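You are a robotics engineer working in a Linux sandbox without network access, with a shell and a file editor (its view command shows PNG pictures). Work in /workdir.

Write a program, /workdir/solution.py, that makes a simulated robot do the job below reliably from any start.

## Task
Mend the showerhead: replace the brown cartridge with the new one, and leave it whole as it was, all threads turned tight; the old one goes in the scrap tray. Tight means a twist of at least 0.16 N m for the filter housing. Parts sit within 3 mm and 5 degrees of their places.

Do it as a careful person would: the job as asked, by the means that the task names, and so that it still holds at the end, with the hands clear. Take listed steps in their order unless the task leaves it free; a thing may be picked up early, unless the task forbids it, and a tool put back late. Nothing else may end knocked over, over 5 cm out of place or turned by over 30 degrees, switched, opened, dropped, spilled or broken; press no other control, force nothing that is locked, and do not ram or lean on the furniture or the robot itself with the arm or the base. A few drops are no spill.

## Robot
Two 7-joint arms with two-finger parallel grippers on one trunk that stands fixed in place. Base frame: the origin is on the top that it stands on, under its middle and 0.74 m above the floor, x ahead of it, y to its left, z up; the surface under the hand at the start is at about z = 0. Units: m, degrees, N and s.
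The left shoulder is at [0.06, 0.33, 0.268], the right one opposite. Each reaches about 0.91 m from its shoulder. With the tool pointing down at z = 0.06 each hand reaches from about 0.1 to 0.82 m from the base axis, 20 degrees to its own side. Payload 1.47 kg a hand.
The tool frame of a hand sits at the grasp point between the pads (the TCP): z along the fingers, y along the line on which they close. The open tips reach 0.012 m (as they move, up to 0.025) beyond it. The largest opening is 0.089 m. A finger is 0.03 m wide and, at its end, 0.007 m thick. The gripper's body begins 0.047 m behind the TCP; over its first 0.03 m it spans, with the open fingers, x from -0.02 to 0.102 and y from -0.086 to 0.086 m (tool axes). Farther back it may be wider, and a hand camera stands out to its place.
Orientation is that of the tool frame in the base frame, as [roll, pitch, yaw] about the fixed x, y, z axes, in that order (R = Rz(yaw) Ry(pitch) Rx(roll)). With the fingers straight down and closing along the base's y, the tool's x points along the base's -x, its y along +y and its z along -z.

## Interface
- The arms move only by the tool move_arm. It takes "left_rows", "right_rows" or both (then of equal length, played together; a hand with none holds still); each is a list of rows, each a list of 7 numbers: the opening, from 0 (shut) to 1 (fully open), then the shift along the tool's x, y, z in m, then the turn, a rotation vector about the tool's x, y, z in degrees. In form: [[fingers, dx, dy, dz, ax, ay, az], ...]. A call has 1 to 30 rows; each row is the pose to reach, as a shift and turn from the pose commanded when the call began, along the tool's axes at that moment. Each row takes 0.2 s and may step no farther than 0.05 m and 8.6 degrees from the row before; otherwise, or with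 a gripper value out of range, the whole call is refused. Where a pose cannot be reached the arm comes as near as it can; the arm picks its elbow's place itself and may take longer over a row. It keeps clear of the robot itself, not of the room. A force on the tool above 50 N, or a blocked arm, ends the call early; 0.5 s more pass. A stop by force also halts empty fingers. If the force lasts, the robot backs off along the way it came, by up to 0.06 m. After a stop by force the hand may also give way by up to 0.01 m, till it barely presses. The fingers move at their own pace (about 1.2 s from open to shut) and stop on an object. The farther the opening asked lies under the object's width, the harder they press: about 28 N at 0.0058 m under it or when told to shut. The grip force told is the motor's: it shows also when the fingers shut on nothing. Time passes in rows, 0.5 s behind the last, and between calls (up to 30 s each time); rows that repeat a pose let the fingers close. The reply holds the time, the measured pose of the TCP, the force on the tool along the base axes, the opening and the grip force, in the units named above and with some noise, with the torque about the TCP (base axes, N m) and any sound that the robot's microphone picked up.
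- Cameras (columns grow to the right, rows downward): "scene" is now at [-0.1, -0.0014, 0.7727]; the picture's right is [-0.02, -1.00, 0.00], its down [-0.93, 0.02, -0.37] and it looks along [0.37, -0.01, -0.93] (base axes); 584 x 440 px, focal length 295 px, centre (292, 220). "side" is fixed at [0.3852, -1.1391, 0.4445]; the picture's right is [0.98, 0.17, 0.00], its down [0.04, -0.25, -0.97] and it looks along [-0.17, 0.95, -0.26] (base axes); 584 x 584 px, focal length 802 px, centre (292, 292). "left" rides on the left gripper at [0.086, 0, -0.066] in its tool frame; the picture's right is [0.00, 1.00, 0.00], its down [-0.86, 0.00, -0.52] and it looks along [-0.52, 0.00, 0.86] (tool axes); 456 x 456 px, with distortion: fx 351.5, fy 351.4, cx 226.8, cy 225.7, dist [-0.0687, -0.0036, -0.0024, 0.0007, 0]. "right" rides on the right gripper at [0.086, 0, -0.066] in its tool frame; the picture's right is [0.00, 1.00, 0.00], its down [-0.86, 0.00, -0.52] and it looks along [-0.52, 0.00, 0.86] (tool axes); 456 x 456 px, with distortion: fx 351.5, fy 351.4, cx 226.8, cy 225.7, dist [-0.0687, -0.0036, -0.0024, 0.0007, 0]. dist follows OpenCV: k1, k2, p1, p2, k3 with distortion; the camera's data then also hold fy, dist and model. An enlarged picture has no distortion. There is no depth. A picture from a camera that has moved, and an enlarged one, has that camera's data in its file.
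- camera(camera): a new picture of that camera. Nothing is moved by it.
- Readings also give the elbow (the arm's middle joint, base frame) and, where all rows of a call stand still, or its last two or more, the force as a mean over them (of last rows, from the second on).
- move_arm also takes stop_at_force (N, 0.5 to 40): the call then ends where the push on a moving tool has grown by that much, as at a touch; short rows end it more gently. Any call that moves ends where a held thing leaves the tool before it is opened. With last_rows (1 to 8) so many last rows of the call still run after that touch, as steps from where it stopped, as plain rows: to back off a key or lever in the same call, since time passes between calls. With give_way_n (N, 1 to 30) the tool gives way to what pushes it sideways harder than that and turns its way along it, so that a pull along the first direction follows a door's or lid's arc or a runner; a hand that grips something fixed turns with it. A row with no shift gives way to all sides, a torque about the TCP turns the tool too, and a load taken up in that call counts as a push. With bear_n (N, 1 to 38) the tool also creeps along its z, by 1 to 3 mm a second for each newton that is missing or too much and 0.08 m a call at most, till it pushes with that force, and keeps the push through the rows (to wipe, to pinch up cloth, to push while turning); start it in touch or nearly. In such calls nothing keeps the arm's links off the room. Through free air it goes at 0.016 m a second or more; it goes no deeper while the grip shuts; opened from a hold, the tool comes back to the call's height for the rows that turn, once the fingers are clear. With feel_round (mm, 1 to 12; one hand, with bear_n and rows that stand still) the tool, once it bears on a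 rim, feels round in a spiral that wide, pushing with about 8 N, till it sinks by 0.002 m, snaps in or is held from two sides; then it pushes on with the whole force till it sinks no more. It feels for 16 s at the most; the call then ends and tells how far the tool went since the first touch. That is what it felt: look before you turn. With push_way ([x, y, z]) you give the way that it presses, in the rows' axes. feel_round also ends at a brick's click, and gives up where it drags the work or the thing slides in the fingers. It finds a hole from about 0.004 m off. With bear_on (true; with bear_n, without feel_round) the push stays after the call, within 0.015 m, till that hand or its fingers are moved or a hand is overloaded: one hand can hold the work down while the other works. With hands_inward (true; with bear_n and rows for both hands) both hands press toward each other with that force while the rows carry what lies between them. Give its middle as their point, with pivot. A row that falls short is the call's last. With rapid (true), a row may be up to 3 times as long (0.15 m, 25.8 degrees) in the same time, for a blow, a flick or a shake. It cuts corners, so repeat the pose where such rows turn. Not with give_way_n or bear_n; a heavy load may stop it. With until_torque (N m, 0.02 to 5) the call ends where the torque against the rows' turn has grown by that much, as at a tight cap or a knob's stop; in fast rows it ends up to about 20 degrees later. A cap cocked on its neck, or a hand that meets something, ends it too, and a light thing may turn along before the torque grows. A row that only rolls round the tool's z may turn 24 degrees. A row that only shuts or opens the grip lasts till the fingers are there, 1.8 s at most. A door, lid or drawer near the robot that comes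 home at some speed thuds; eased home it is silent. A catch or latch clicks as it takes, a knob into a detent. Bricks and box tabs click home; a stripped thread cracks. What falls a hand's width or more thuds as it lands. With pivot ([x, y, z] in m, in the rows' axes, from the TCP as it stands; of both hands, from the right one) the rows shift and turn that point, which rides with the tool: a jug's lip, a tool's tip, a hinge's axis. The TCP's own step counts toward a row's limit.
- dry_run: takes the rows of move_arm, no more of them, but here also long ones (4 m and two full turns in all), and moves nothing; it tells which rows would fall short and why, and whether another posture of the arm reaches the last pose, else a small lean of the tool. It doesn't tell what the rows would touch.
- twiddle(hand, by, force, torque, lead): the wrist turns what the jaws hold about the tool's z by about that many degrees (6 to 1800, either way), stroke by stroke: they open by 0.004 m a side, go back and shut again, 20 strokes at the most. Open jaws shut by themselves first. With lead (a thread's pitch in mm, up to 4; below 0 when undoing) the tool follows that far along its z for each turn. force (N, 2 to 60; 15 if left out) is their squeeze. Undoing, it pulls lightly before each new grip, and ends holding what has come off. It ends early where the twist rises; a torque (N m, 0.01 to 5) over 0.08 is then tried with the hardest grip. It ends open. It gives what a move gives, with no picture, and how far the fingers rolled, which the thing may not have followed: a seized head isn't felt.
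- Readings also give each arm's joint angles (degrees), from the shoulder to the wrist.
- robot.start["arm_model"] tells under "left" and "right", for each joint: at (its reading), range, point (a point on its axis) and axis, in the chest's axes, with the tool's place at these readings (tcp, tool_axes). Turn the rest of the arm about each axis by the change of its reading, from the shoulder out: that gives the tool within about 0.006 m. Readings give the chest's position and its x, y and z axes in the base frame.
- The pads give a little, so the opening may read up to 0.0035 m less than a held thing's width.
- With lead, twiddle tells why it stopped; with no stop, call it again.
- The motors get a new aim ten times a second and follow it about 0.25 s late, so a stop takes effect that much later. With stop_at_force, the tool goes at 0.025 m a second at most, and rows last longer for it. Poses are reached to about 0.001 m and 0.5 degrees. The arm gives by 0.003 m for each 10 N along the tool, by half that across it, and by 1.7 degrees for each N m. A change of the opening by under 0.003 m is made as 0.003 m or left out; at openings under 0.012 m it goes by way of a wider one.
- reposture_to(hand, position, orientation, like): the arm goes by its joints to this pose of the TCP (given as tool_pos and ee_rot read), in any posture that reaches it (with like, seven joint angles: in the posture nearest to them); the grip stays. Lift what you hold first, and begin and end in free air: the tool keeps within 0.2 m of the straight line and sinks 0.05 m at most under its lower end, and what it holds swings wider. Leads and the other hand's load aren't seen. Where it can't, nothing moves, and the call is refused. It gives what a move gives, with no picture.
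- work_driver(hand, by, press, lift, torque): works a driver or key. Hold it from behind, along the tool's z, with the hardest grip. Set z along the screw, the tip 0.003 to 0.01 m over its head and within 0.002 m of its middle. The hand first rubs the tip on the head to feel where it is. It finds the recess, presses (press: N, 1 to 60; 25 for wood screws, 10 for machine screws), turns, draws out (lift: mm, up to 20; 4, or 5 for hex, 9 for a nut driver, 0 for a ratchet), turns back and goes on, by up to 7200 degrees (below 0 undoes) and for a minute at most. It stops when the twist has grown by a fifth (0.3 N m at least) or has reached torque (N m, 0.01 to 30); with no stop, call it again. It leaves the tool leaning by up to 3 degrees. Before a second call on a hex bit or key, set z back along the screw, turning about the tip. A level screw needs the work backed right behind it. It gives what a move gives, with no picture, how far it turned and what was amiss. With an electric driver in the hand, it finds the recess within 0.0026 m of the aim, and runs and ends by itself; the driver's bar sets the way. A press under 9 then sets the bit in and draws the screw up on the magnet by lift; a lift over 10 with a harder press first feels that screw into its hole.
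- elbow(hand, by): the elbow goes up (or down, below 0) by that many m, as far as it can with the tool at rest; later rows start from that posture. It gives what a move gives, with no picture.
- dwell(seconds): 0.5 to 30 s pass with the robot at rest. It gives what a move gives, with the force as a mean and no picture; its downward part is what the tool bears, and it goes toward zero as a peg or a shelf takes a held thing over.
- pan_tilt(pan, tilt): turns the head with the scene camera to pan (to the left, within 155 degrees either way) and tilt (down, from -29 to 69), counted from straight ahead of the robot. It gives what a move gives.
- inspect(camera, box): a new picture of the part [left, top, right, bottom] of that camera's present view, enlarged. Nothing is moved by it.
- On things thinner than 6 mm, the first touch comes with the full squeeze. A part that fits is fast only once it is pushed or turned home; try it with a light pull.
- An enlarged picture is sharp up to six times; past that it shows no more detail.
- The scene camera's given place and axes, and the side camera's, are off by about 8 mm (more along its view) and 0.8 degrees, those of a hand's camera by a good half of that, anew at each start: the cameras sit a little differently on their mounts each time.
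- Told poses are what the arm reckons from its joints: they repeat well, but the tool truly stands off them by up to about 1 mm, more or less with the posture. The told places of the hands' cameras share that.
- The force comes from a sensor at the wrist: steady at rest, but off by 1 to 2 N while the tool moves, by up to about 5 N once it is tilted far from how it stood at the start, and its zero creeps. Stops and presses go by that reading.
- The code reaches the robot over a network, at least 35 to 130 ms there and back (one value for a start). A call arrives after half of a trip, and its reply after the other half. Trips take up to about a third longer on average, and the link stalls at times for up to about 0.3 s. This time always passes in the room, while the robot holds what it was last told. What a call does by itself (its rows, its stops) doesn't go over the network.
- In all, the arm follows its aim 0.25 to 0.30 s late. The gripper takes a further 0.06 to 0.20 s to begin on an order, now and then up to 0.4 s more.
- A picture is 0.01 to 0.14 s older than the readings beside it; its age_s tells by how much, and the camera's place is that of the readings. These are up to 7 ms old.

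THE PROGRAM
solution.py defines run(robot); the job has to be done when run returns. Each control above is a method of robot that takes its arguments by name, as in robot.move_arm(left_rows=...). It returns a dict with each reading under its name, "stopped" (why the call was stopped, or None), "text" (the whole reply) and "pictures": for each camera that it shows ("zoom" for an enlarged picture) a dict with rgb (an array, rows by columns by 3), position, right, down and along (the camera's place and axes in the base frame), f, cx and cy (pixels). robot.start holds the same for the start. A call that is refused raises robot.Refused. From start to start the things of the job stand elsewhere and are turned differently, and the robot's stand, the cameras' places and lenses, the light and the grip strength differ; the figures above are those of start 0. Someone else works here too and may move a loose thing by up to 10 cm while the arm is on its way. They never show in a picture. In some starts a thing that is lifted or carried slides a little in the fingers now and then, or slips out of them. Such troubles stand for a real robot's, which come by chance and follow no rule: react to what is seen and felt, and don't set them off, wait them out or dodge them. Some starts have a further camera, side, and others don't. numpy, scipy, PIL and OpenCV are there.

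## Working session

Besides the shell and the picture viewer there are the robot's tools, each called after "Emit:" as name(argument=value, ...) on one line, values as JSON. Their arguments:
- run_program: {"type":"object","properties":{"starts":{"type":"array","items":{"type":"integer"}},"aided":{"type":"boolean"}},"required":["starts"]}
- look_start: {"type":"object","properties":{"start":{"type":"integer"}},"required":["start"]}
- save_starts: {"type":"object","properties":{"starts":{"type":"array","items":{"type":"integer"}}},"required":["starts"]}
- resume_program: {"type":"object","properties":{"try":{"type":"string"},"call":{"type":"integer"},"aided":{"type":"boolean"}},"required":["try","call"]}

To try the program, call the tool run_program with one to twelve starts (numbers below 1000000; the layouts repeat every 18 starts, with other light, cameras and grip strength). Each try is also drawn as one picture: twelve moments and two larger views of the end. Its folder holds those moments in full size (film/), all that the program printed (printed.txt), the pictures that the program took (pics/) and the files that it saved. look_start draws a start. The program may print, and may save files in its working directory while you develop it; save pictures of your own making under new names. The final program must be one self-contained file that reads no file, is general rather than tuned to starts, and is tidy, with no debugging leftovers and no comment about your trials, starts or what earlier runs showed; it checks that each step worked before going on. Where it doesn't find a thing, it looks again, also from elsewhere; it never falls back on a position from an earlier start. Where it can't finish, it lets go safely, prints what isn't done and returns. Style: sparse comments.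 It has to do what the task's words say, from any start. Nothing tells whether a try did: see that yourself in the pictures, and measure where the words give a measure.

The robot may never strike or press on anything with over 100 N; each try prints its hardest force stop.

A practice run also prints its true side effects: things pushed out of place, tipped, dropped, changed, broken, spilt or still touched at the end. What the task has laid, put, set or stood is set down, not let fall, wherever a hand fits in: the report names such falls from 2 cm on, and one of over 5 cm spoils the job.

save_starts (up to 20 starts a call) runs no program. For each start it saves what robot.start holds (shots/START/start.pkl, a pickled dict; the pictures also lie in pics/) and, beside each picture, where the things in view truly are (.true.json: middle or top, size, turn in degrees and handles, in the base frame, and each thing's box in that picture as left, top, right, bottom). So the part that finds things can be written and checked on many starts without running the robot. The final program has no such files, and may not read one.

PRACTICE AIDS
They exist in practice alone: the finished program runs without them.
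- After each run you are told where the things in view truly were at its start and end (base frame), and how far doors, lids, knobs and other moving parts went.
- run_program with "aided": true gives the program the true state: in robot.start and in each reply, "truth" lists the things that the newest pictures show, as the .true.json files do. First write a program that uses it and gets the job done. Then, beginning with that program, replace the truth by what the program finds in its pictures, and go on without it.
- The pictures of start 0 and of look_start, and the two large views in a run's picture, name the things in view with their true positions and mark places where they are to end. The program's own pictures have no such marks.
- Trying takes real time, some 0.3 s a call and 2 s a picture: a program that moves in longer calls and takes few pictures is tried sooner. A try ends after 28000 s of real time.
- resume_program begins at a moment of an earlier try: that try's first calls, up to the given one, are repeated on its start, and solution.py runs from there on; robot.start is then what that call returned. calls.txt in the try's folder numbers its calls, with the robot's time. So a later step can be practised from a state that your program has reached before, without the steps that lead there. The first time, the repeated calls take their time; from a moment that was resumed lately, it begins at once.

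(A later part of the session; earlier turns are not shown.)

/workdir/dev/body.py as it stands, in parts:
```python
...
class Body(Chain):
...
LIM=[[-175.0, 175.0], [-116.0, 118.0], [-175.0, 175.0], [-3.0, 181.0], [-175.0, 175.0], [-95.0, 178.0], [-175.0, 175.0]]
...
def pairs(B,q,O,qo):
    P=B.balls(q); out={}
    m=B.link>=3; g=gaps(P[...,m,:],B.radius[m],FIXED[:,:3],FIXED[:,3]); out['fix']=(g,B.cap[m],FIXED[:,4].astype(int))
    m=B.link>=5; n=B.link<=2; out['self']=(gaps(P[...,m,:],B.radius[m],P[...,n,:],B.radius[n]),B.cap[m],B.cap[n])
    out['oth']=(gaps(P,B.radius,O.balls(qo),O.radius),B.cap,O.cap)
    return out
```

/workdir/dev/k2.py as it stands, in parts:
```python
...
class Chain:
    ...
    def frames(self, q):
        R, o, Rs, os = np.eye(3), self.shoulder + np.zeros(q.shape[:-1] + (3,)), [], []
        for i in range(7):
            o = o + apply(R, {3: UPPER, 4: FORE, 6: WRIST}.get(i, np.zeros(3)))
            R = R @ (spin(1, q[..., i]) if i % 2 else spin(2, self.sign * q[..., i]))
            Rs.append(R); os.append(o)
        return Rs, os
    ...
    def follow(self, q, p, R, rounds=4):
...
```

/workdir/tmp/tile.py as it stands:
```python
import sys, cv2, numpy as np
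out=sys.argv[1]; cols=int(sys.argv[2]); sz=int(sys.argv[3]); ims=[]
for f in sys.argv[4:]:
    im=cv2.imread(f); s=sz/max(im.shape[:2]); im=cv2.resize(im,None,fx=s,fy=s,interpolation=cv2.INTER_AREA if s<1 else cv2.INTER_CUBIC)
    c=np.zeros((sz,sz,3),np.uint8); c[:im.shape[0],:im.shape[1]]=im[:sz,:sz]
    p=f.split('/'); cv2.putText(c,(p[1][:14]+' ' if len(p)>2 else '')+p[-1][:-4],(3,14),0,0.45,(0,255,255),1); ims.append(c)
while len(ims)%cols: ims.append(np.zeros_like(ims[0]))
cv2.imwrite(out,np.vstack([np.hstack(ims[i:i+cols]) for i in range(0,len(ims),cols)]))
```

```bash
cd /workdir && cat > tmp/an2.py <<'E'
import sys,pickle,re; sys.path.insert(0,'/workdir')
exec(open('dev/elib.py').read()+open('dev/k2.py').read()+open('dev/body.py').read())
B={h:Body(h,LIM) for h in('left','right')}
D=sum([pickle.load(open(f'runs/021_start{s}/data.pkl','rb')) for s in(7,9)],[])
for d in D:
    h=d['h']; o='left' if h=='right' else 'right'; C=B[h]; qq=d['q0']
    for k,(ql,pl) in enumerate(d['log'][:-1]):
        q0=qq
        for t in(0.5,1): qq=C.follow(qq,d['p0']-np.array([*d['u'],0])*0.04*(k+t),d['R'])
        if np.abs(qq-ql).max()>3.5:
            P=pairs(C,qq,B[o],d['qo']); print(h[0],k,'pred',qq.round().astype(int),'d',(ql-qq).round().astype(int),{k:int(v[0].min()*1000) for k,v in P.items()},'el',C.frames(qq)[1][3].round(2))
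        qq=ql
E
python tmp/an2.py | cut -c1-190; grep -c ref runs/021*/printed.txt; grep -h ref runs/021*/printed.txt | sort | uniq -c
```

```text
l 3 pred [-100  -72   29  181   29   86    0] d [ 4  1 -5  1 -3 -2  3] {'fix': 27, 'self': 22, 'oth': 235} el [0.13 0.07 0.4 ]
l 3 pred [  60  -47  -49  156  158  -70 -114] d [ 9 -9 -2  1 -5 -4 12] {'fix': 23, 'self': 91, 'oth': 372} el [-0.    0.51  0.49]
l 0 pred [ 75  42 -69 164 162 -14 124] d [ 0 -2  2  1 -5  0  7] {'fix': 56, 'self': 103, 'oth': 273} el [0.16 0.14 0.47]
l 2 pred [ 176   46 -126  175    1   67  -54] d [-2  3  4  0  4  0 -3] {'fix': 26, 'self': 118, 'oth': 305} el [-0.13  0.27  0.49]
r 2 pred [ 174   58 -128  166    3   83  -65] d [-4  5  5  0  5  1 -5] {'fix': 40, 'self': 102, 'oth': 238} el [-0.17 -0.26  0.45]
r 1 pred [ 166   86 -132  169 -145  -50   19] d [ -8  10  -2   2   8  -7 -13] {'fix': 32, 'self': 86, 'oth': 275} el [-0.21 -0.22  0.32]
r 3 pred [-30 -74  40 179  30  87 -37] d [ 11   6 -14   1 -12  -5  11] {'fix': 24, 'self': 22, 'oth': 275} el [-0.16 -0.16  0.39]
r 2 pred [ -52  -33   10  159 -156  -59 -117] d [ 17   1 -11  -1  -6   3  11] {'fix': 21, 'self': -1, 'oth': 303} el [-0.   -0.23  0.54]
l 2 pred [-99 -92  34 172  35  99   8] d [ 5  3 -2  1 -3 -3  4] {'fix': 46, 'self': 0, 'oth': 100} el [0.14 0.04 0.3 ]
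l 0 pred [-99 -50  83 160  73 100   5] d [  9  26 -10   2 -11 -23   8] {'fix': 100, 'self': 74, 'oth': 187} el [0.15 0.12 0.46]
l 1 pred [-86 -30  66 168  60  81   9] d [ 5  4 -5  0 -2 -4  2] {'fix': 61, 'self': 47, 'oth': 295} el [0.1  0.2  0.53]
r 2 pred [-26 -94  35 172  36 101  21] d [ 5  3 -2  1 -2 -3  4] {'fix': 32, 'self': 4, 'oth': 367} el [-0.19 -0.17  0.29]
r 0 pred [-25 -17  98 123  20  56 -24] d [-5  6  6  1 -8 -2  6] {'fix': 88, 'self': 222, 'oth': 95} el [-0.   -0.24  0.55]
r 2 pred [-70 -91  34 172  34  98 -21] d [ 20   9 -13   2 -14 -10  18] {'fix': 1, 'self': -2, 'oth': 298} el [-0.01 -0.04  0.31]
r 4 pred [-65  29 158 139 -12  69 115] d [ 4  1 -3  0 -2  0  2] {'fix': 48, 'self': 192, 'oth': 225} el [ 0.12 -0.41  0.55]
r 4 pred [ 163   71 -113  140 -119  -89  106] d [ 2 -5  1 -1 -3  5  3] {'fix': 24, 'self': 154, 'oth': 221} el [-0.18 -0.2   0.38]
l 2 pred [-136   35  123  148  159  -67 -127] d [-12  -9   6  -1   7   3 -12] {'fix': 62, 'self': -3, 'oth': 455} el [-0.01  0.46  0.52]
l 1 pred [-165   34  121  157  141  -49   -4] d [ 3  3 -1  1 -3 -2  5] {'fix': 78, 'self': 23, 'oth': 430} el [-0.06  0.41  0.53]
r 0 pred [ -77   20  110  147 -208  -43  180] d [ 25 -32 -45  -1  44   3 -55] {'fix': 126, 'self': 61, 'oth': 217} el [ 0.13 -0.4   0.55]
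r 2 pred [ -35  -30   39  163 -153  -45  106] d [ 7  3 -5 -1 -5  2  7] {'fix': 48, 'self': 4, 'oth': 238} el [-0.01 -0.24  0.54]
r 2 pred [-140   33  137  164  149  -47  -88] d [-7 -4  4 -1  5  3 -7] {'fix': 52, 'self': -3, 'oth': 351} el [-0.02 -0.44  0.53]
r 1 pred [-63 -81  41 167  40  91 -19] d [11  7 -7  2 -8 -8  9] {'fix': 33, 'self': 26, 'oth': 138} el [-0.04 -0.06  0.35]
l 0 pred [  36   -8 -100  147  166  -32  -76] d [-4 -3  6  1 -6 -1  8] {'fix': 102, 'self': 147, 'oth': 485} el [0.05 0.4  0.56]
l 1 pred [ -2 -12 -60 156 161 -32 -68] d [ 7 -4 -4  1 -7 -1  9] {'fix': 62, 'self': 122, 'oth': 472} el [0.03 0.37 0.56]
l 0 pred [-105  -66   60  169   56   72   20] d [ 5  5 -4  1 -5 -5  4] {'fix': 98, 'self': 46, 'oth': 272} el [0.17 0.09 0.41]
l 1 pred [-91 -72  50 176  49  74  26] d [ 17  12 -20   2 -20 -13  15] {'fix': 64, 'self': 22, 'oth': 280} el [0.11 0.06 0.39]
l 0 pred [-113   16  101  134   -4   94   18] d [-4 -3  3  0  2  0 -3] {'fix': 158, 'self': 114, 'oth': 468} el [0.08 0.42 0.55]
l 1 pred [-76 -64  39 178  38  65 130] d [ 8  3 -9  1 -9 -5  7] {'fix': 43, 'self': 29, 'oth': 338} el [0.03 0.09 0.43]
r 1 pred [ 178   39 -107  139   56   52  130] d [-2  4  1 -1  4  4 -3] {'fix': 72, 'self': 246, 'oth': 77} el [-0.11 -0.27  0.51]
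r 2 pred [ 185   48 -111  144   61   58  130] d [-10  21   1  -2  13  19  -7] {'fix': 46, 'self': 232, 'oth': 93} el [-0.15 -0.3   0.48]
r 3 pred [ 184   73 -113  147   74   78  128] d [-9 19 -2 -1  9 19 -3] {'fix': 16, 'self': 224, 'oth': 104} el [-0.22 -0.3   0.37]
r 4 pred [ 184   95 -117  149   81   99  129] d [-8 15 -4  0  6 15 -1] {'fix': 0, 'self': 215, 'oth': 118} el [-0.24 -0.3   0.26]
r 4 pred [ 161   42  -99  127 -135  -68  -74] d [ -4  18  -6   3  13 -14 -14] {'fix': 20, 'self': 186, 'oth': 75} el [-0.1  -0.22  0.49]
r 0 pred [-107   -8   99  148 -166  -32  129] d [ 4 -2 -5  0  4 -1 -5] {'fix': 125, 'self': 64, 'oth': 367} el [ 0.12 -0.3   0.56]
r 1 pred [ -70  -12   59  156 -161  -32  121] d [-7 -3  5  1  6 -1 -7] {'fix': 85, 'self': 34, 'oth': 350} el [ 0.09 -0.28  0.56]
r 2 pred [ -64  -22   47  165 -151  -34  104] d [ 4  2 -3 -1 -3  1  5] {'fix': 46, 'self': 2, 'oth': 310} el [ 0.06 -0.24  0.55]
l 2 pred [  45  -83  -34  184  -35   80 -110] d [ 21 -20 -22  -3 -21  23  20] {'fix': 7, 'self': 71, 'oth': 473} el [-0.12  0.55  0.35]
l 0 pred [  54    7  -78  147 -167  -32   49] d [ 4  2 -5  0  4  0 -4] {'fix': 110, 'self': 147, 'oth': 528} el [0.13 0.32 0.56]
l 1 pred [  93   12 -120  156 -160  -32   39] d [-7  3  4  1  6 -1 -7] {'fix': 71, 'self': 122, 'oth': 520} el [0.1  0.29 0.56]
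l 0 pred [ -53  -11   62  146 -165  -40   39] d [-5 -3  4  0  4  0 -5] {'fix': 115, 'self': 68, 'oth': 451} el [0.08 0.28 0.56]
r 2 pred [ -53  -46   38  158 -151  -65 -147] d [ 23  10 -11  -2 -12   6  21] {'fix': 21, 'self': -10, 'oth': 199} el [-0.02 -0.17  0.5 ]
r 1 pred [  71  -16  -65  157  153  -33 -137] d [ 3 -3 -2  1 -5 -2  6] {'fix': 77, 'self': 121, 'oth': 298} el [ 0.09 -0.4   0.56]
r 1 pred [-84  37 135 150 151 -61 115] d [-8 -4  4 -1  4  2 -6] {'fix': 66, 'self': 5, 'oth': 131} el [ 0.11 -0.47  0.53]
r 2 pred [-96  41 147 157 156 -61 113] d [-18  -6  10  -1   9   4 -15] {'fix': 27, 'self': -13, 'oth': 147} el [ 0.07 -0.49  0.52]
r 2 pred [  77   54 -154  167 -142  -70 -111] d [13 -5 -6 -1 -5  6 10] {'fix': 12, 'self': 72, 'oth': 117} el [ 0.13 -0.13  0.48]
r 2 pred [ 15 -82 -29 185 -29  77 -26] d [ 25 -22 -28  -4 -27  25  23] {'fix': 6, 'self': 68, 'oth': 292} el [-0.21 -0.43  0.36]
r 3 pred [  8 -72  12 171  15  96  12] d [ 5  1 -4  0 -3 -1  4] {'fix': 26, 'self': 9, 'oth': 215} el [-0.2  -0.35  0.41]
l 4 pred [ 72 -40  18 165  17  40 171] d [-6 -1  6  0  6  1 -4] {'fix': 5, 'self': 116, 'oth': 244} el [-0.    0.47  0.52]
l 1 pred [-169   32  122  157  142  -48   30] d [ 5  5 -2  1 -5 -3  7] {'fix': 40, 'self': 20, 'oth': 527} el [-0.06  0.4   0.53]
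l 1 pred [ 114   82 -139  167   41   91   41] d [-19  18   6  -3  10  18 -15] {'fix': 24, 'self': 125, 'oth': 256} el [-0.03  0.06  0.35]
l 2 pred [ 100  105 -139  169   43  113   26] d [-10   8   1  -2   3   9  -9] {'fix': -23, 'self': 93, 'oth': 255} el [0.04 0.04 0.23]
l 2 pred [-164   85  139  170  -26   91   96] d [ 4  3 -2  0 -3  2  4] {'fix': 33, 'self': 11, 'oth': 571} el [-0.21  0.44  0.33]
r 2 pred [ -31  -52   41  159 -146  -69   82] d [ 36  18 -18  -3 -18  11  32] {'fix': 49, 'self': -16, 'oth': 445} el [-0.1  -0.19  0.48]
r 0 pred [-124   -8  100  147 -165  -32   64] d [  5  -5  -8   1   9  -2 -11] {'fix': 102, 'self': 65, 'oth': 606} el [ 0.13 -0.32  0.56]
r 1 pred [ -90  -13   62  156 -158  -32   53] d [-4 -3  3  1  5 -2 -6] {'fix': 62, 'self': 32, 'oth': 589} el [ 0.11 -0.29  0.56]
r 1 pred [-23   8 101 128  -9  53  12] d [ 4  3 -3  0 -4  1  3] {'fix': 106, 'self': 205, 'oth': 131} el [ 0.11 -0.29  0.56]
r 0 pred [ -94   -8  100  147 -165  -32   17] d [ 3 -2 -5  1  4 -1 -5] {'fix': 95, 'self': 65, 'oth': 569} el [ 0.11 -0.28  0.56]
r 1 pred [ -55  -11   59  156 -161  -31   10] d [-6 -3  4  1  6 -1 -8] {'fix': 57, 'self': 35, 'oth': 554} el [ 0.08 -0.28  0.56]
r 2 pred [ -50  -22   47  165 -150  -34   -7] d [ 4  1 -3  0 -3  1  4] {'fix': 22, 'self': 3, 'oth': 534} el [ 0.04 -0.25  0.55]
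r 2 pred [ 163   70 -140  163   30   96  -29] d [-6  5  3  0  3  4 -5] {'fix': 62, 'self': 125, 'oth': 481} el [-0.18 -0.22  0.4 ]
runs/021_start7/printed.txt:7
runs/021_start9/printed.txt:11
     18 ref it found no way there; nothing moved
```

```bash
cd /workdir && cat > solution.py <<'E'
import pickle
def run(robot):
    out=[]
    for pan,tilt in((0,69),(75,69),(150,69),(-150,69),(-75,69),(-60,25),(0,25),(60,25)):
        robot.pan_tilt(pan=pan,tilt=tilt); out.append(robot.camera(camera='scene'))
    pickle.dump((dict(robot.start),[dict(o) for o in out]),open('pans.pkl','wb'))
E
```

```text
(no output)
```

Emit:
run_program(starts=[0,1,2,3,4,5,6,7,8], aided=true)

```text
start 0: the program ran to its end; ended at 17 s after 16 calls; force stops 0; side effects: none; picture: runs/022_start0/film.png
truly, at the start (base frame, m): spray head middle [0.208, -0.071, 0.028], turned -42.0 degrees; new cartridge middle [0.134, -0.234, 0.027], turned -86.0 degrees; filter housing middle [0.208, -0.071, 0.088], turned -42.0 degrees; scrap tray top [0.171, 0.155, 0.004], turned -120.0 degrees; leaflet middle [0.475, -0.182, 0.133], turned -101.0 degrees; pen pot middle [0.365, 0.13, 0.05], turned -97.0 degrees
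truly, at the end (base frame, m): spray head middle [0.208, -0.071, 0.028], turned -42.0 degrees; new cartridge middle [0.134, -0.234, 0.027], turned -86.0 degrees; filter housing middle [0.208, -0.071, 0.088], turned -42.0 degrees; leaflet middle [0.475, -0.182, 0.133], turned -101.0 degrees; pen pot middle [0.365, 0.13, 0.05], turned -97.0 degrees

start 1: the program ran to its end; ended at 18 s after 16 calls; force stops 0; side effects: none; picture: runs/022_start1/film.png
truly, at the start (base frame, m): spray head middle [0.159, -0.202, 0.028], turned -75.0 degrees; new cartridge middle [0.246, -0.527, 0.027], turned -54.0 degrees; filter housing middle [0.159, -0.202, 0.088], turned -75.0 degrees; scrap tray top [0.171, 0.067, 0.004], turned -119.0 degrees; pen pot middle [0.365, 0.03, 0.05], turned -97.0 degrees; leaflet middle [0.475, -0.295, 0.133], turned -95.0 degrees; scrap tray middle [0.171, 0.067, 0.011], turned -119.0 degrees
truly, at the end (base frame, m): spray head middle [0.159, -0.202, 0.028], turned -75.0 degrees; new cartridge middle [0.246, -0.527, 0.027], turned -54.0 degrees; filter housing middle [0.159, -0.202, 0.088], turned -75.0 degrees; scrap tray top [0.171, 0.067, 0.004], turned -119.0 degrees; pen pot middle [0.365, 0.03, 0.05], turned -97.0 degrees; leaflet middle [0.475, -0.295, 0.133], turned -95.0 degrees; scrap tray middle [0.171, 0.067, 0.011], turned -119.0 degrees

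start 2: the program ran to its end; ended at 18 s after 16 calls; force stops 0; side effects: none; picture: runs/022_start2/film.png
truly, at the start (base frame, m): spray head middle [0.155, 0.225, 0.028], turned -91.0 degrees; new cartridge middle [0.247, 0.025, 0.027], turned -167.0 degrees; filter housing middle [0.155, 0.225, 0.088], turned -91.0 degrees; scrap tray top [0.226, 0.478, 0.004], turned -87.0 degrees; leaflet middle [0.418, 0.227, 0.133], turned -89.0 degrees; pen pot middle [0.365, 0.53, 0.05], turned -97.0 degrees; scrap tray middle [0.226, 0.478, 0.011], turned -87.0 degrees
truly, at the end (base frame, m): spray head middle [0.155, 0.225, 0.028], turned -91.0 degrees; new cartridge middle [0.247, 0.025, 0.027], turned -167.0 degrees; filter housing middle [0.155, 0.225, 0.088], turned -91.0 degrees; scrap tray top [0.226, 0.478, 0.004], turned -87.0 degrees; leaflet middle [0.418, 0.227, 0.133], turned -89.0 degrees; pen pot middle [0.365, 0.53, 0.05], turned -97.0 degrees; scrap tray middle [0.226, 0.478, 0.011], turned -87.0 degrees

start 3: the program ran to its end; ended at 19 s after 16 calls; force stops 0; side effects: none; picture: runs/022_start3/film.png
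truly, at the start (base frame, m): spray head middle [0.109, -0.151, 0.028], turned -122.0 degrees; new cartridge middle [0.254, -0.403, 0.027], turned 122.0 degrees; filter housing middle [0.109, -0.151, 0.088], turned -122.0 degrees; scrap tray top [0.211, 0.051, 0.004], turned -57.0 degrees; pen pot middle [0.365, 0.03, 0.05], turned -97.0 degrees; leaflet middle [0.469, -0.258, 0.133], turned -96.0 degrees; scrap tray middle [0.211, 0.051, 0.011], turned -57.0 degrees
truly, at the end (base frame, m): spray head middle [0.109, -0.151, 0.028], turned -122.0 degrees; new cartridge middle [0.254, -0.403, 0.027], turned 122.0 degrees; filter housing middle [0.109, -0.151, 0.088], turned -122.0 degrees; scrap tray top [0.211, 0.051, 0.004], turned -57.0 degrees; pen pot middle [0.365, 0.03, 0.05], turned -97.0 degrees; leaflet middle [0.469, -0.258, 0.133], turned -96.0 degrees; scrap tray middle [0.211, 0.051, 0.011], turned -57.0 degrees

start 4: the program ran to its end; ended at 18 s after 16 calls; force stops 0; side effects: none; picture: runs/022_start4/film.png
truly, at the start (base frame, m): spray head middle [0.198, 0.268, 0.028], turned -129.0 degrees; new cartridge middle [0.098, 0.121, 0.027], turned -39.0 degrees; filter housing middle [0.198, 0.268, 0.088], turned -129.0 degrees; pen pot middle [0.365, 0.53, 0.05], turned -97.0 degrees; leaflet middle [0.438, 0.2, 0.133], turned -82.0 degrees; scrap tray middle [0.095, 0.516, 0.011], turned -79.0 degrees
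truly, at the end (base frame, m): spray head middle [0.198, 0.268, 0.028], turned -129.0 degrees; new cartridge middle [0.098, 0.121, 0.027], turned -39.0 degrees; filter housing middle [0.198, 0.268, 0.088], turned -129.0 degrees; pen pot middle [0.365, 0.53, 0.05], turned -97.0 degrees; leaflet middle [0.438, 0.2, 0.133], turned -82.0 degrees; scrap tray middle [0.095, 0.516, 0.011], turned -79.0 degrees

start 5: the program ran to its end; ended at 17 s after 16 calls; force stops 0; side effects: none; picture: runs/022_start5/film.png
truly, at the start (base frame, m): spray head middle [0.049, 0.172, 0.028], turned -120.0 degrees; new cartridge middle [0.154, 0.02, 0.027], turned -168.0 degrees; filter housing middle [0.049, 0.172, 0.088], turned -120.0 degrees; scrap tray top [0.29, 0.368, 0.004], turned -118.0 degrees; pen pot middle [0.421, 0.187, 0.05], turned -142.0 degrees; scrap tray middle [0.29, 0.368, 0.011], turned -118.0 degrees; leaflet middle [0.278, -0.091, 0.133], turned -140.0 degrees; pen pot middle [0.788, 0.244, 0.05], turned -144.0 degrees
truly, at the end (base frame, m): spray head middle [0.049, 0.172, 0.028], turned -120.0 degrees; new cartridge middle [0.154, 0.02, 0.027], turned -168.0 degrees; filter housing middle [0.049, 0.172, 0.088], turned -120.0 degrees; pen pot middle [0.421, 0.187, 0.05], turned -142.0 degrees; scrap tray middle [0.29, 0.368, 0.011], turned -118.0 degrees; leaflet middle [0.278, -0.091, 0.133], turned -140.0 degrees; pen pot middle [0.788, 0.244, 0.05], turned -144.0 degrees

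start 6: the program ran to its end; ended at 17 s after 16 calls; force stops 0; side effects: none; picture: runs/022_start6/film.png
truly, at the start (base frame, m): spray head middle [0.181, -0.111, 0.028], turned -30.0 degrees; new cartridge middle [0.183, -0.36, 0.027], turned -92.0 degrees; filter housing middle [0.181, -0.111, 0.088], turned -30.0 degrees; scrap tray top [0.125, 0.106, 0.004], turned -95.0 degrees; leaflet middle [0.471, -0.222, 0.133], turned -98.0 degrees; pen pot middle [0.365, 0.13, 0.05], turned -97.0 degrees; face tissues box middle [0.585, -0.73, 0.06], turned -81.0 degrees
truly, at the end (base frame, m): spray head middle [0.181, -0.111, 0.028], turned -30.0 degrees; new cartridge middle [0.183, -0.36, 0.027], turned -92.0 degrees; filter housing middle [0.181, -0.111, 0.088], turned -30.0 degrees; scrap tray top [0.125, 0.106, 0.004], turned -95.0 degrees; leaflet middle [0.471, -0.222, 0.133], turned -98.0 degrees; pen pot middle [0.365, 0.13, 0.05], turned -97.0 degrees; face tissues box middle [0.585, -0.73, 0.06], turned -81.0 degrees

start 7: the program ran to its end; ended at 17 s after 16 calls; force stops 0; side effects: none; picture: runs/022_start7/film.png
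truly, at the start (base frame, m): spray head middle [0.128, 0.04, 0.028], turned 108.0 degrees; new cartridge middle [0.046, 0.152, 0.027], turned -88.0 degrees; filter housing middle [0.128, 0.04, 0.088], turned 108.0 degrees; scrap tray top [0.079, -0.189, 0.004], turned 87.0 degrees
truly, at the end (base frame, m): spray head middle [0.128, 0.04, 0.028], turned 108.0 degrees; new cartridge middle [0.046, 0.152, 0.027], turned -88.0 degrees; filter housing middle [0.128, 0.04, 0.088], turned 108.0 degrees; scrap tray top [0.079, -0.189, 0.004], turned 87.0 degrees

start 8: the program ran to its end; ended at 18 s after 16 calls; force stops 0; side effects: none; picture: runs/022_start8/film.png
truly, at the start (base frame, m): spray head middle [0.112, 0.174, 0.028], turned -114.0 degrees; new cartridge middle [0.105, -0.004, 0.027], turned 172.0 degrees; filter housing middle [0.112, 0.174, 0.088], turned -114.0 degrees; scrap tray top [0.267, 0.385, 0.004], turned -138.0 degrees; leaflet middle [0.34, -0.036, 0.133], turned -130.0 degrees; pen pot middle [0.492, 0.258, 0.05], turned -142.0 degrees; scrap tray middle [0.267, 0.385, 0.011], turned -138.0 degrees
truly, at the end (base frame, m): spray head middle [0.112, 0.174, 0.028], turned -114.0 degrees; new cartridge middle [0.105, -0.004, 0.027], turned 172.0 degrees; filter housing middle [0.112, 0.174, 0.088], turned -114.0 degrees; scrap tray top [0.267, 0.385, 0.004], turned -138.0 degrees; leaflet middle [0.34, -0.036, 0.133], turned -130.0 degrees; pen pot middle [0.492, 0.258, 0.05], turned -142.0 degrees; scrap tray middle [0.267, 0.385, 0.011], turned -138.0 degrees
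```

Emit:
run_program(starts=[9,10,11,12,13,14,15,16,17], aided=true)

```text
start 9: the program ran to its end; ended at 18 s after 16 calls; force stops 0; side effects: none; picture: runs/023_start9/film.png
truly, at the start (base frame, m): spray head middle [0.157, -0.002, 0.028], turned 125.0 degrees; new cartridge middle [0.073, 0.169, 0.027], turned 23.0 degrees; filter housing middle [0.157, -0.002, 0.088], turned 125.0 degrees; scrap tray top [0.034, -0.188, 0.004], turned 90.0 degrees
truly, at the end (base frame, m): spray head middle [0.157, -0.002, 0.028], turned 125.0 degrees; new cartridge middle [0.073, 0.169, 0.027], turned 23.0 degrees; filter housing middle [0.157, -0.002, 0.088], turned 125.0 degrees; scrap tray top [0.034, -0.188, 0.004], turned 90.0 degrees

start 10: the program ran to its end; ended at 19 s after 16 calls; force stops 0; side effects: none; picture: runs/023_start10/film.png
truly, at the start (base frame, m): spray head middle [0.187, 0.247, 0.028], turned -71.0 degrees; new cartridge middle [0.276, 0.002, 0.027], turned -178.0 degrees; filter housing middle [0.187, 0.247, 0.088], turned -71.0 degrees; scrap tray top [0.21, 0.478, 0.004], turned -102.0 degrees; pen pot middle [0.365, 0.53, 0.05], turned -97.0 degrees; leaflet middle [0.475, 0.18, 0.133], turned -82.0 degrees; scrap tray middle [0.21, 0.478, 0.011], turned -102.0 degrees
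truly, at the end (base frame, m): spray head middle [0.187, 0.247, 0.028], turned -71.0 degrees; new cartridge middle [0.276, 0.002, 0.027], turned -178.0 degrees; filter housing middle [0.187, 0.247, 0.088], turned -71.0 degrees; scrap tray top [0.21, 0.478, 0.004], turned -102.0 degrees; pen pot middle [0.365, 0.53, 0.05], turned -97.0 degrees; leaflet middle [0.475, 0.18, 0.133], turned -82.0 degrees; scrap tray middle [0.21, 0.478, 0.011], turned -102.0 degrees

start 11: the program ran to its end; ended at 17 s after 16 calls; force stops 0; side effects: none; picture: runs/023_start11/film.png
truly, at the start (base frame, m): spray head middle [0.161, -0.027, 0.028], turned -90.0 degrees; new cartridge middle [0.182, -0.245, 0.027], turned -173.0 degrees; filter housing middle [0.161, -0.027, 0.088], turned -90.0 degrees; scrap tray top [0.227, 0.148, 0.004], turned -90.0 degrees; leaflet middle [0.473, -0.22, 0.133], turned -108.0 degrees; pen pot middle [0.365, 0.13, 0.05], turned -97.0 degrees; scrap tray middle [0.227, 0.148, 0.011], turned -90.0 degrees
truly, at the end (base frame, m): spray head middle [0.161, -0.027, 0.028], turned -90.0 degrees; new cartridge middle [0.182, -0.245, 0.027], turned -173.0 degrees; filter housing middle [0.161, -0.027, 0.088], turned -90.0 degrees; scrap tray top [0.227, 0.148, 0.004], turned -90.0 degrees; leaflet middle [0.473, -0.22, 0.133], turned -108.0 degrees; pen pot middle [0.365, 0.13, 0.05], turned -97.0 degrees; scrap tray middle [0.227, 0.148, 0.011], turned -90.0 degrees

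start 12: the program ran to its end; ended at 17 s after 16 calls; force stops 0; side effects: none; picture: runs/023_start12/film.png
truly, at the start (base frame, m): spray head middle [0.123, 0.178, 0.028], turned -9.0 degrees; new cartridge middle [0.248, 0.201, 0.027], turned -72.0 degrees; filter housing middle [0.123, 0.178, 0.088], turned -9.0 degrees; scrap tray top [0.204, 0.461, 0.004], turned -130.0 degrees; leaflet middle [0.439, 0.206, 0.133], turned -97.0 degrees; pen pot middle [0.365, 0.53, 0.05], turned -97.0 degrees; scrap tray middle [0.204, 0.461, 0.011], turned -130.0 degrees
truly, at the end (base frame, m): spray head middle [0.123, 0.178, 0.028], turned -9.0 degrees; new cartridge middle [0.248, 0.201, 0.027], turned -72.0 degrees; filter housing middle [0.123, 0.178, 0.088], turned -9.0 degrees; scrap tray top [0.204, 0.461, 0.004], turned -130.0 degrees; leaflet middle [0.439, 0.206, 0.133], turned -97.0 degrees; pen pot middle [0.365, 0.53, 0.05], turned -97.0 degrees; scrap tray middle [0.204, 0.461, 0.011], turned -130.0 degrees

start 13: the program ran to its end; ended at 17 s after 16 calls; force stops 0; side effects: none; picture: runs/023_start13/film.png
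truly, at the start (base frame, m): spray head middle [0.195, -0.346, 0.028], turned -107.0 degrees; new cartridge middle [0.2, -0.459, 0.027], turned -6.0 degrees; filter housing middle [0.195, -0.346, 0.088], turned -107.0 degrees; scrap tray top [0.136, -0.121, 0.004], turned 12.0 degrees; pen pot middle [0.365, 0.03, 0.05], turned -97.0 degrees; leaflet middle [0.459, -0.3, 0.133], turned -107.0 degrees
truly, at the end (base frame, m): spray head middle [0.195, -0.346, 0.028], turned -107.0 degrees; new cartridge middle [0.2, -0.459, 0.027], turned -6.0 degrees; filter housing middle [0.195, -0.346, 0.088], turned -107.0 degrees; scrap tray top [0.136, -0.121, 0.004], turned 12.0 degrees; pen pot middle [0.365, 0.03, 0.05], turned -97.0 degrees; leaflet middle [0.459, -0.3, 0.133], turned -107.0 degrees

start 14: the program ran to its end; ended at 19 s after 16 calls; force stops 0; side effects: none; picture: runs/023_start14/film.png
truly, at the start (base frame, m): spray head middle [0.207, 0.291, 0.028], turned -72.0 degrees; new cartridge middle [0.241, 0.042, 0.027], turned 40.0 degrees; filter housing middle [0.207, 0.291, 0.088], turned -72.0 degrees; scrap tray top [0.109, 0.541, 0.004], turned -84.0 degrees; leaflet middle [0.434, 0.245, 0.133], turned -89.0 degrees; scrap tray middle [0.109, 0.541, 0.011], turned -84.0 degrees; pen pot middle [0.365, 0.53, 0.05], turned -97.0 degrees
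truly, at the end (base frame, m): spray head middle [0.207, 0.291, 0.028], turned -72.0 degrees; new cartridge middle [0.241, 0.042, 0.027], turned 40.0 degrees; filter housing middle [0.207, 0.291, 0.088], turned -72.0 degrees; scrap tray top [0.109, 0.541, 0.004], turned -84.0 degrees; leaflet middle [0.434, 0.245, 0.133], turned -89.0 degrees; scrap tray middle [0.109, 0.541, 0.011], turned -84.0 degrees; pen pot middle [0.365, 0.53, 0.05], turned -97.0 degrees

start 15: the program ran to its end; ended at 18 s after 16 calls; force stops 0; side effects: none; picture: runs/023_start15/film.png
truly, at the start (base frame, m): spray head middle [0.169, 0.213, 0.028], turned -11.0 degrees; new cartridge middle [0.177, -0.042, 0.027], turned 136.0 degrees; filter housing middle [0.169, 0.213, 0.088], turned -11.0 degrees; scrap tray top [0.103, 0.554, 0.004], turned -59.0 degrees; leaflet middle [0.398, 0.243, 0.133], turned -80.0 degrees; pen pot middle [0.365, 0.53, 0.05], turned -97.0 degrees
truly, at the end (base frame, m): spray head middle [0.169, 0.213, 0.028], turned -11.0 degrees; new cartridge middle [0.177, -0.042, 0.027], turned 136.0 degrees; filter housing middle [0.169, 0.213, 0.088], turned -11.0 degrees; scrap tray top [0.103, 0.554, 0.004], turned -59.0 degrees; leaflet middle [0.398, 0.243, 0.133], turned -80.0 degrees; pen pot middle [0.365, 0.53, 0.05], turned -97.0 degrees

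start 16: the program ran to its end; ended at 17 s after 16 calls; force stops 0; side effects: none; picture: runs/023_start16/film.png
truly, at the start (base frame, m): spray head middle [0.214, 0.213, 0.028], turned -123.0 degrees; new cartridge middle [0.158, -0.033, 0.027], turned -68.0 degrees; filter housing middle [0.214, 0.213, 0.088], turned -123.0 degrees; pen pot middle [0.365, 0.53, 0.05], turned -97.0 degrees; leaflet middle [0.461, 0.244, 0.133], turned -91.0 degrees; scrap tray middle [0.181, 0.484, 0.011], turned -65.0 degrees; pen pot middle [0.585, 0.83, 0.05], turned -99.0 degrees
truly, at the end (base frame, m): spray head middle [0.214, 0.213, 0.028], turned -123.0 degrees; new cartridge middle [0.158, -0.033, 0.027], turned -68.0 degrees; filter housing middle [0.214, 0.213, 0.088], turned -123.0 degrees; pen pot middle [0.365, 0.53, 0.05], turned -97.0 degrees; leaflet middle [0.461, 0.244, 0.133], turned -91.0 degrees; scrap tray middle [0.181, 0.484, 0.011], turned -65.0 degrees; pen pot middle [0.585, 0.83, 0.05], turned -99.0 degrees

start 17: the program ran to its end; ended at 17 s after 16 calls; force stops 0; side effects: none; picture: runs/023_start17/film.png
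truly, at the start (base frame, m): spray head middle [0.079, 0.144, 0.028], turned -123.0 degrees; new cartridge middle [0.216, 0.087, 0.027], turned 152.0 degrees; filter housing middle [0.079, 0.144, 0.088], turned -123.0 degrees; scrap tray top [0.219, 0.329, 0.004], turned -38.0 degrees; leaflet middle [0.474, 0.186, 0.133], turned -89.0 degrees; pen pot middle [0.365, 0.53, 0.05], turned -97.0 degrees; scrap tray middle [0.219, 0.329, 0.011], turned -38.0 degrees
truly, at the end (base frame, m): spray head middle [0.079, 0.144, 0.028], turned -123.0 degrees; new cartridge middle [0.216, 0.087, 0.027], turned 152.0 degrees; filter housing middle [0.079, 0.144, 0.088], turned -123.0 degrees; scrap tray top [0.219, 0.329, 0.004], turned -38.0 degrees; leaflet middle [0.474, 0.186, 0.133], turned -89.0 degrees; pen pot middle [0.365, 0.53, 0.05], turned -97.0 degrees; scrap tray middle [0.219, 0.329, 0.011], turned -38.0 degrees
```

```bash
cd /workdir && ls runs/022_start8/pics | head -30 | tr '\n' ' '; python tmp/tile.py tmp/t.png 3 584 $(ls runs/022_start8/pics/*scene.png | tail -3) $(ls runs/022_start0/pics/*scene.png | tail -3)
```

```text
000_left.json 000_left.png 000_right.json 000_right.png 000_scene.json 000_scene.png 000_side.json 000_side.png 002_scene.json 002_scene.png 004_scene.json 004_scene.png 006_scene.json 006_scene.png 008_scene.json 008_scene.png 010_scene.json 010_scene.png 012_scene.json 012_scene.png 014_scene.json 014_scene.png 016_scene.json 016_scene.png 
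```

View /workdir/tmp/t.png

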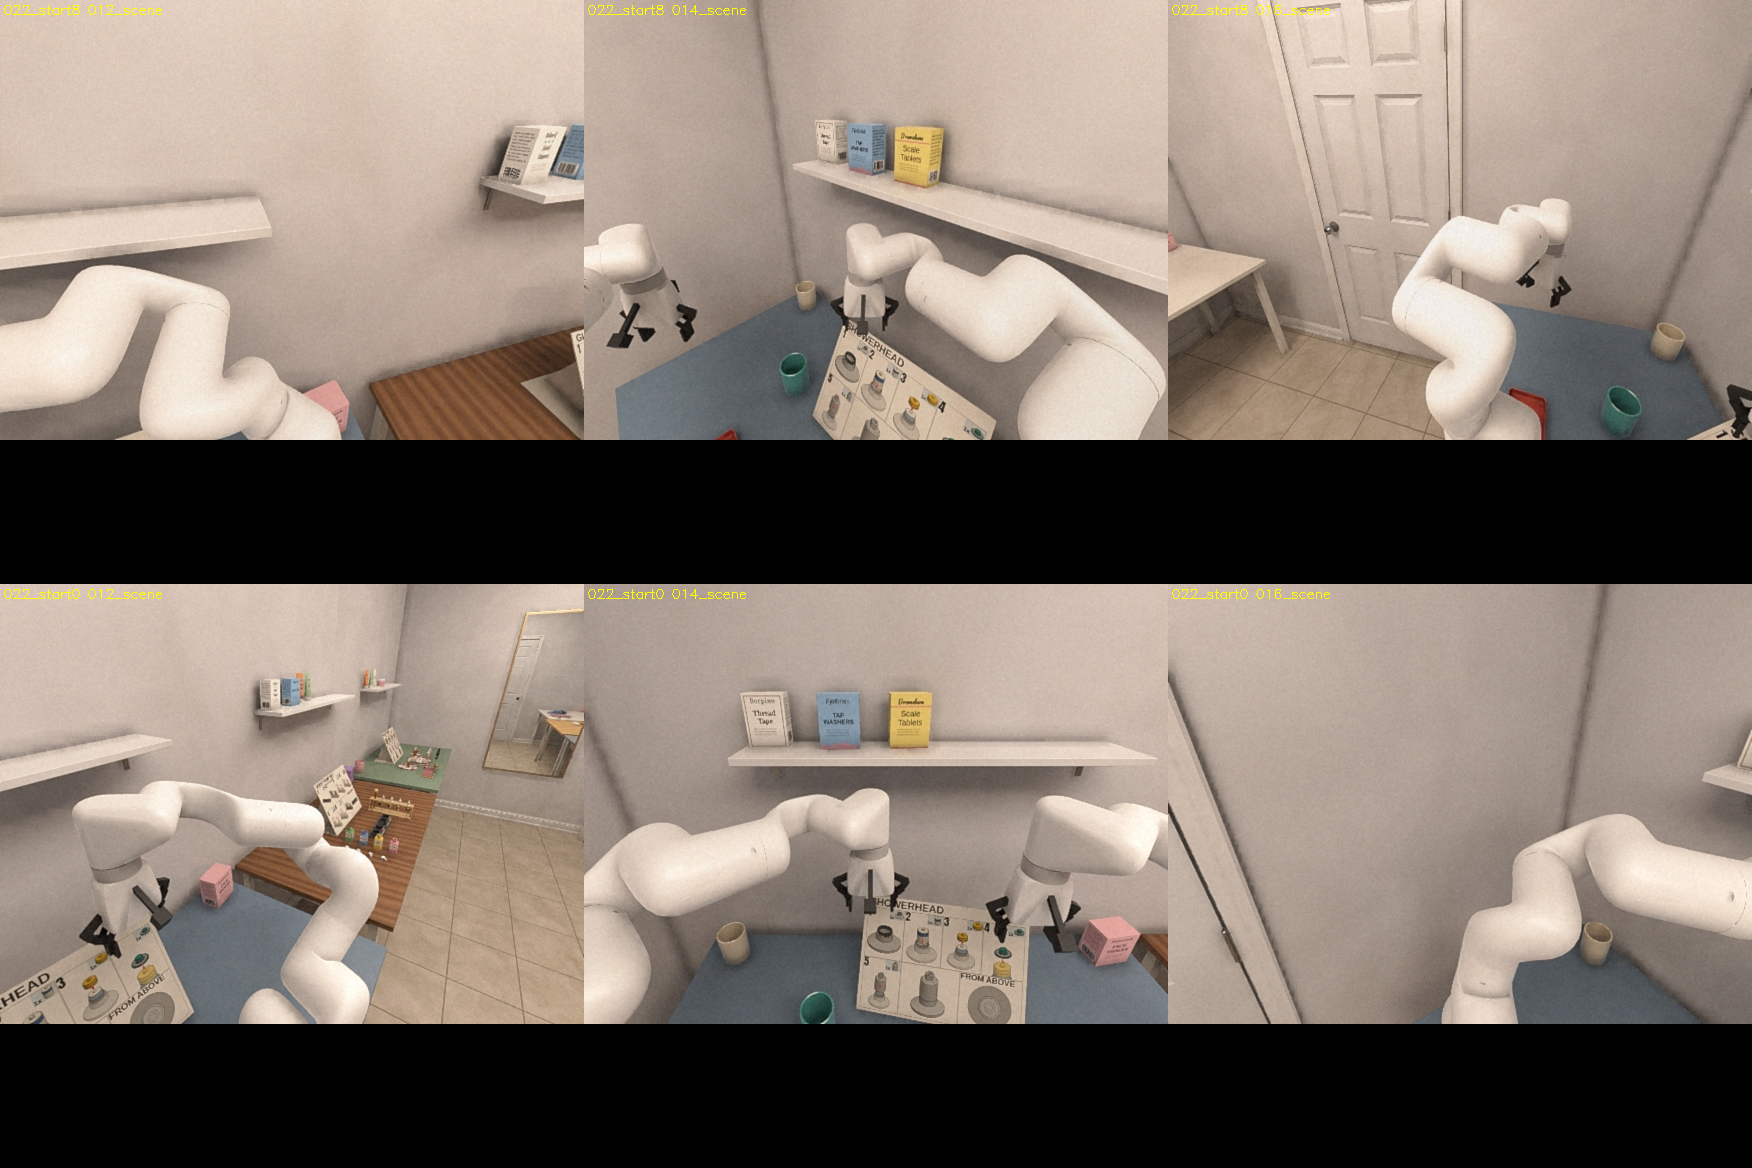

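```bash
cd /workdir && mkdir -p data && for s in $(seq 0 17); do cp runs/02[23]_start$s/pans.pkl data/pans$s.pkl; done; cat > tmp/q.py <<'E'
import pickle,numpy as np
np.set_printoptions(precision=3,suppress=True)
st,out=pickle.load(open('data/pans0.pkl','rb'))
def ray(c,u,v): return np.array(c['along'])+np.array(c['right'])*(u-c['cx'])/c['f']+np.array(c['down'])*(v-c['cy'])/c['f']
def hit(c,u,v,ax,val): d=ray(c,u,v); o=np.array(c['position']); return o+d*(val-o[ax])/d[ax]
c=out[6]['pictures']['scene']; print(c['position'],[ (k) for k in c])
e=hit(c,200,933-584,2,0); print('edge',e, hit(c,132,933-584,2,0))
b=hit(c,400,158,0,e[0]+0.01); print('back',b); f=hit(c,400,174,2,b[2]); print('front',f, hit(c,400,182,0,f[0]), hit(c,146,174,2,b[2]),hit(c,573,174,2,b[2]),hit(c,495,192,0,e[0]))
print('corner',hit(c,107,330,0,e[0]+0.01))
c=st['pictures']['scene']; print(hit(c,77,318,2,0),hit(c,120,90,2,0),hit(c,530,88,2,0))
for s in range(18):
    st,out=pickle.load(open(f'data/pans{s}.pkl','rb')); print(s,np.array(st['left_tool_pos']),np.array(st['right_tool_pos']),np.array(st['left_ee_rot']).round(),np.array(st['right_ee_rot']).round(),np.array(st['left_joint angles']).round(),np.array(st['right_joint angles']).round(), 'side' in st['pictures'])
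print(list(st)); print(st['arm_model']['left']['range'], list(st['pictures']['left']))
E
python tmp/q.py
```

```text
[-0.058 -0.     0.837] ['position', 'right', 'down', 'along', 'f', 'cx', 'cy', 'age_s', 'rgb']
edge [0.679 0.318 0.   ] [0.68  0.553 0.   ]
back [ 0.689 -0.276  0.662]
front [ 0.545 -0.228  0.662] [ 0.545 -0.231  0.645] [0.545 0.306 0.662] [ 0.544 -0.592  0.662] [ 0.679 -0.538  0.574]
corner [0.689 0.625 0.078]
[-0.045  0.533  0.   ] [0.694 0.565 0.   ] [ 0.669 -0.833  0.   ]
0 [0.463 0.001 0.331] [ 0.351 -0.301  0.363] [-180.    0. -180.] [180.   0. 180.] [  28.    8.   12.   90.   -2.   82. -139.] [  74.  -54.  -38.  124.  -30.  102. -137.] True
1 [ 0.456 -0.08   0.257] [ 0.353 -0.535  0.352] [180.   0. 180.] [180.   0. 180.] [  42.   19.    5.   88.   -2.   73. -133.] [-55. -24.  16. 119.   6.  84. 138.] True
2 [0.358 0.532 0.365] [0.385 0.07  0.362] [-180.    0. -180.] [-180.    0. -180.] [-43. -23.   7. 116.   3.  86. 143.] [  47.    8.    4.   85.   -1.   87. -129.] True
3 [ 0.462 -0.021  0.348] [ 0.388 -0.487  0.35 ] [180.   0. 180.] [ 180.    0. -180.] [  38.   12.    4.   83.   -1.   86. -138.] [-59. -25.  26. 118.  11.  85. 144.] True
4 [0.421 0.483 0.299] [0.389 0.046 0.313] [-180.    0.  180.] [180.   0. 180.] [-42. -18.  16. 122.   5.  75. 152.] [  44.    4.    5.   98.   -0.   78. -131.] True
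5 [0.46  0.481 0.281] [0.579 0.013 0.279] [-180.    0.  180.] [-180.    0. -180.] [-46. -10.  23. 118.   4.  71. 156.] [  22.   32.   18.   66.   -9.   83. -142.] True
6 [ 0.524 -0.022  0.279] [ 0.452 -0.472  0.308] [ 180.    0. -180.] [-180.    0.  180.] [  20.   23.   22.   81.   -9.   78. -138.] [-69. -17.  42. 116.  12.  77. 150.] True
7 [0.412 0.34  0.272] [ 0.527 -0.085  0.357] [ 180.    0. -180.] [180.   0. 180.] [  73.  -51.  -53.  130.  -39.   87. -145.] [   2.   12.   30.   83.   -6.   87. -148.] True
8 [0.401 0.504 0.322] [0.462 0.033 0.296] [-180.    0. -180.] [ 180.    0. -180.] [-31. -19.   3. 120.   1.  78. 152.] [  88.   19.  -55.   90.   16.   79. -149.] True
9 [0.37  0.13  0.357] [ 0.411 -0.213  0.312] [ 180.    0. -180.] [-180.    0.  180.] [  61.  -23.  -22.  116.   -8.   85. -139.] [  79.  -34.  -46.  123.  -24.   83. -138.] True
10 [0.413 0.49  0.299] [0.389 0.042 0.357] [-180.    0. -180.] [ 180.    0. -180.] [-70. -24.  38. 123.  15.  76. 142.] [  44.    4.    5.   91.   -0.   85. -131.] True
11 [0.385 0.07  0.335] [ 0.39  -0.248  0.315] [-180.    0. -180.] [180.   0. 180.] [  40.  -12.   -1.  112.   -0.   80. -141.] [  74.  -42.  -43.  127.  -27.   87. -139.] True
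12 [0.405 0.429 0.296] [0.387 0.058 0.31 ] [-180.    0.  180.] [180.  -0. 180.] [-31. -24.  12. 128.   5.  75. 159.] [  43.    6.    8.   97.   -1.   78. -130.] True
13 [ 0.463 -0.008  0.344] [ 0.068 -0.73   0.272] [-180.    0. -180.] [ 180.    0. -180.] [  28.   10.   13.   86.   -2.   84. -138.] [-87. -15.  -1. 125.  -0.  70.  92.] True
14 [0.186 0.71  0.287] [0.386 0.061 0.329] [-180.    0. -180.] [-180.    0. -180.] [-70. -15.  -1. 123.  -0.  72. 109.] [  46.    6.    5.   93.   -0.   81. -130.] True
15 [0.433 0.455 0.314] [0.455 0.086 0.289] [-180.    0. -180.] [180.   0. 180.] [-27. -17.   7. 120.   2.  77. 160.] [  43.   19.    4.   82.   -1.   79. -133.] True
16 [0.418 0.486 0.267] [0.39  0.03  0.293] [ 180.    0. -180.] [180.   0. 180.] [-67. -22.  38. 127.  14.  71. 144.] [  43.    2.    4.  104.   -0.   74. -132.] True
17 [0.384 0.513 0.347] [0.454 0.09  0.274] [-180.    0. -180.] [-180.   -0.  180.] [-63. -24.  27. 118.  10.  84. 140.] [  43.   20.    5.   84.   -2.   76. -132.] True
['stopped', 'text', 'time_s', 'left_tool_pos', 'left_ee_rot', 'left_force', 'left_ft_torque', 'left_finger_gap', 'left_grip_force', 'left_joint angles', 'left_elbow', 'right_tool_pos', 'right_ee_rot', 'right_force', 'right_ft_torque', 'right_finger_gap', 'right_grip_force', 'right_joint angles', 'right_elbow', 'chest position', 'chest axes', 'head pan, tilt', 'truth', 'pictures', 'arm_model']
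[[-175.0, 175.0], [-116.0, 118.0], [-175.0, 175.0], [-3.0, 181.0], [-175.0, 175.0], [-95.0, 178.0], [-175.0, 175.0]] ['position', 'right', 'down', 'along', 'f', 'cx', 'cy', 'fy', 'dist', 'model', 'age_s', 'rgb']
```

```bash
cd /workdir && cat > tmp/chroma.py <<'E'
import pickle,numpy as np,cv2
np.set_printoptions(precision=2,suppress=True)
ims=[]
def chroma(rgb):
    L=np.log(cv2.GaussianBlur(rgb.astype(np.float32),(0,0),1.2)+6); return np.dstack([L[...,2]-L[...,0],L[...,1]-(L[...,0]+L[...,2])/2]),L.mean(-1)
def proj(c,P):
    d=P-c['position']; z=d@c['along']; return c['cx']+c['f']*(d@c['right'])/z,c['cy']+c['f']*(d@c['down'])/z
for s in range(18):
    st,out=pickle.load(open(f'data/pans{s}.pkl','rb')); c=st['pictures']['scene']; ch,L=chroma(c['rgb'])
    X,Y=np.meshgrid(np.arange(0.05,0.25,0.01),np.arange(-0.25,0.25,0.01)); u,v=proj(c,np.stack([X,Y,0*X],-1).reshape(-1,3)); ok=(u>0)&(u<583)&(v>0)&(v<439)
    ref=np.median(ch[v[ok].astype(int),u[ok].astype(int)],0)
    w=np.median(ch[L>np.percentile(L,90)],0)
    print(s,ref,w,ref-w, L[v[ok].astype(int),u[ok].astype(int)].mean().round(2))
    if s in(0,4,8,15): ims.append(np.hstack([c['rgb'][...,::-1],cv2.applyColorMap(np.clip(np.linalg.norm((ch-ref)*[1,2],axis=-1)*500,0,255).astype(np.uint8),cv2.COLORMAP_JET)]))
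cv2.imwrite('tmp/t.png',cv2.resize(np.vstack([np.hstack(ims[:2]),np.hstack(ims[2:])]),None,fx=.75,fy=.75,interpolation=cv2.INTER_AREA))
E
python tmp/chroma.py
```

```text
0 [0.08 0.  ] [-0.16 -0.  ] [0.24 0.  ] 4.59
1 [0.15 0.02] [-0.1   0.01] [0.26 0.01] 4.51
2 [0.13 0.01] [-0.09  0.  ] [0.22 0.01] 4.6
3 [0.12 0.01] [-0.02  0.01] [0.13 0.01] 4.78
4 [0.13 0.  ] [-0.11  0.  ] [0.24 0.  ] 4.87
5 [0.29 0.01] [ 0.03 -0.  ] [0.26 0.01] 4.81
6 [0.11 0.03] [-0.13  0.02] [0.24 0.01] 4.47
7 [0.12 0.  ] [-0.08  0.  ] [0.2 0. ] 4.85
8 [0.07 0.01] [-0.16  0.  ] [0.23 0.01] 4.76
9 [0.11 0.01] [-0.12  0.  ] [0.23 0.01] 4.82
10 [0.12 0.  ] [-0.08  0.01] [ 0.2 -0. ] 4.82
11 [0.17 0.02] [-0.07  0.01] [0.24 0.01] 4.62
12 [0.12 0.01] [-0.12  0.  ] [0.24 0.01] 4.74
13 [0.26 0.02] [-0.02  0.  ] [0.29 0.02] 4.63
14 [0.04 0.01] [-0.1   0.03] [ 0.14 -0.02] 4.81
15 [0.4  0.06] [0.13 0.05] [0.27 0.02] 4.64
16 [0.12 0.01] [-0.09  0.01] [0.21 0.01] 4.82
17 [0.2  0.02] [-0.05  0.01] [0.25 0.01] 4.67
```

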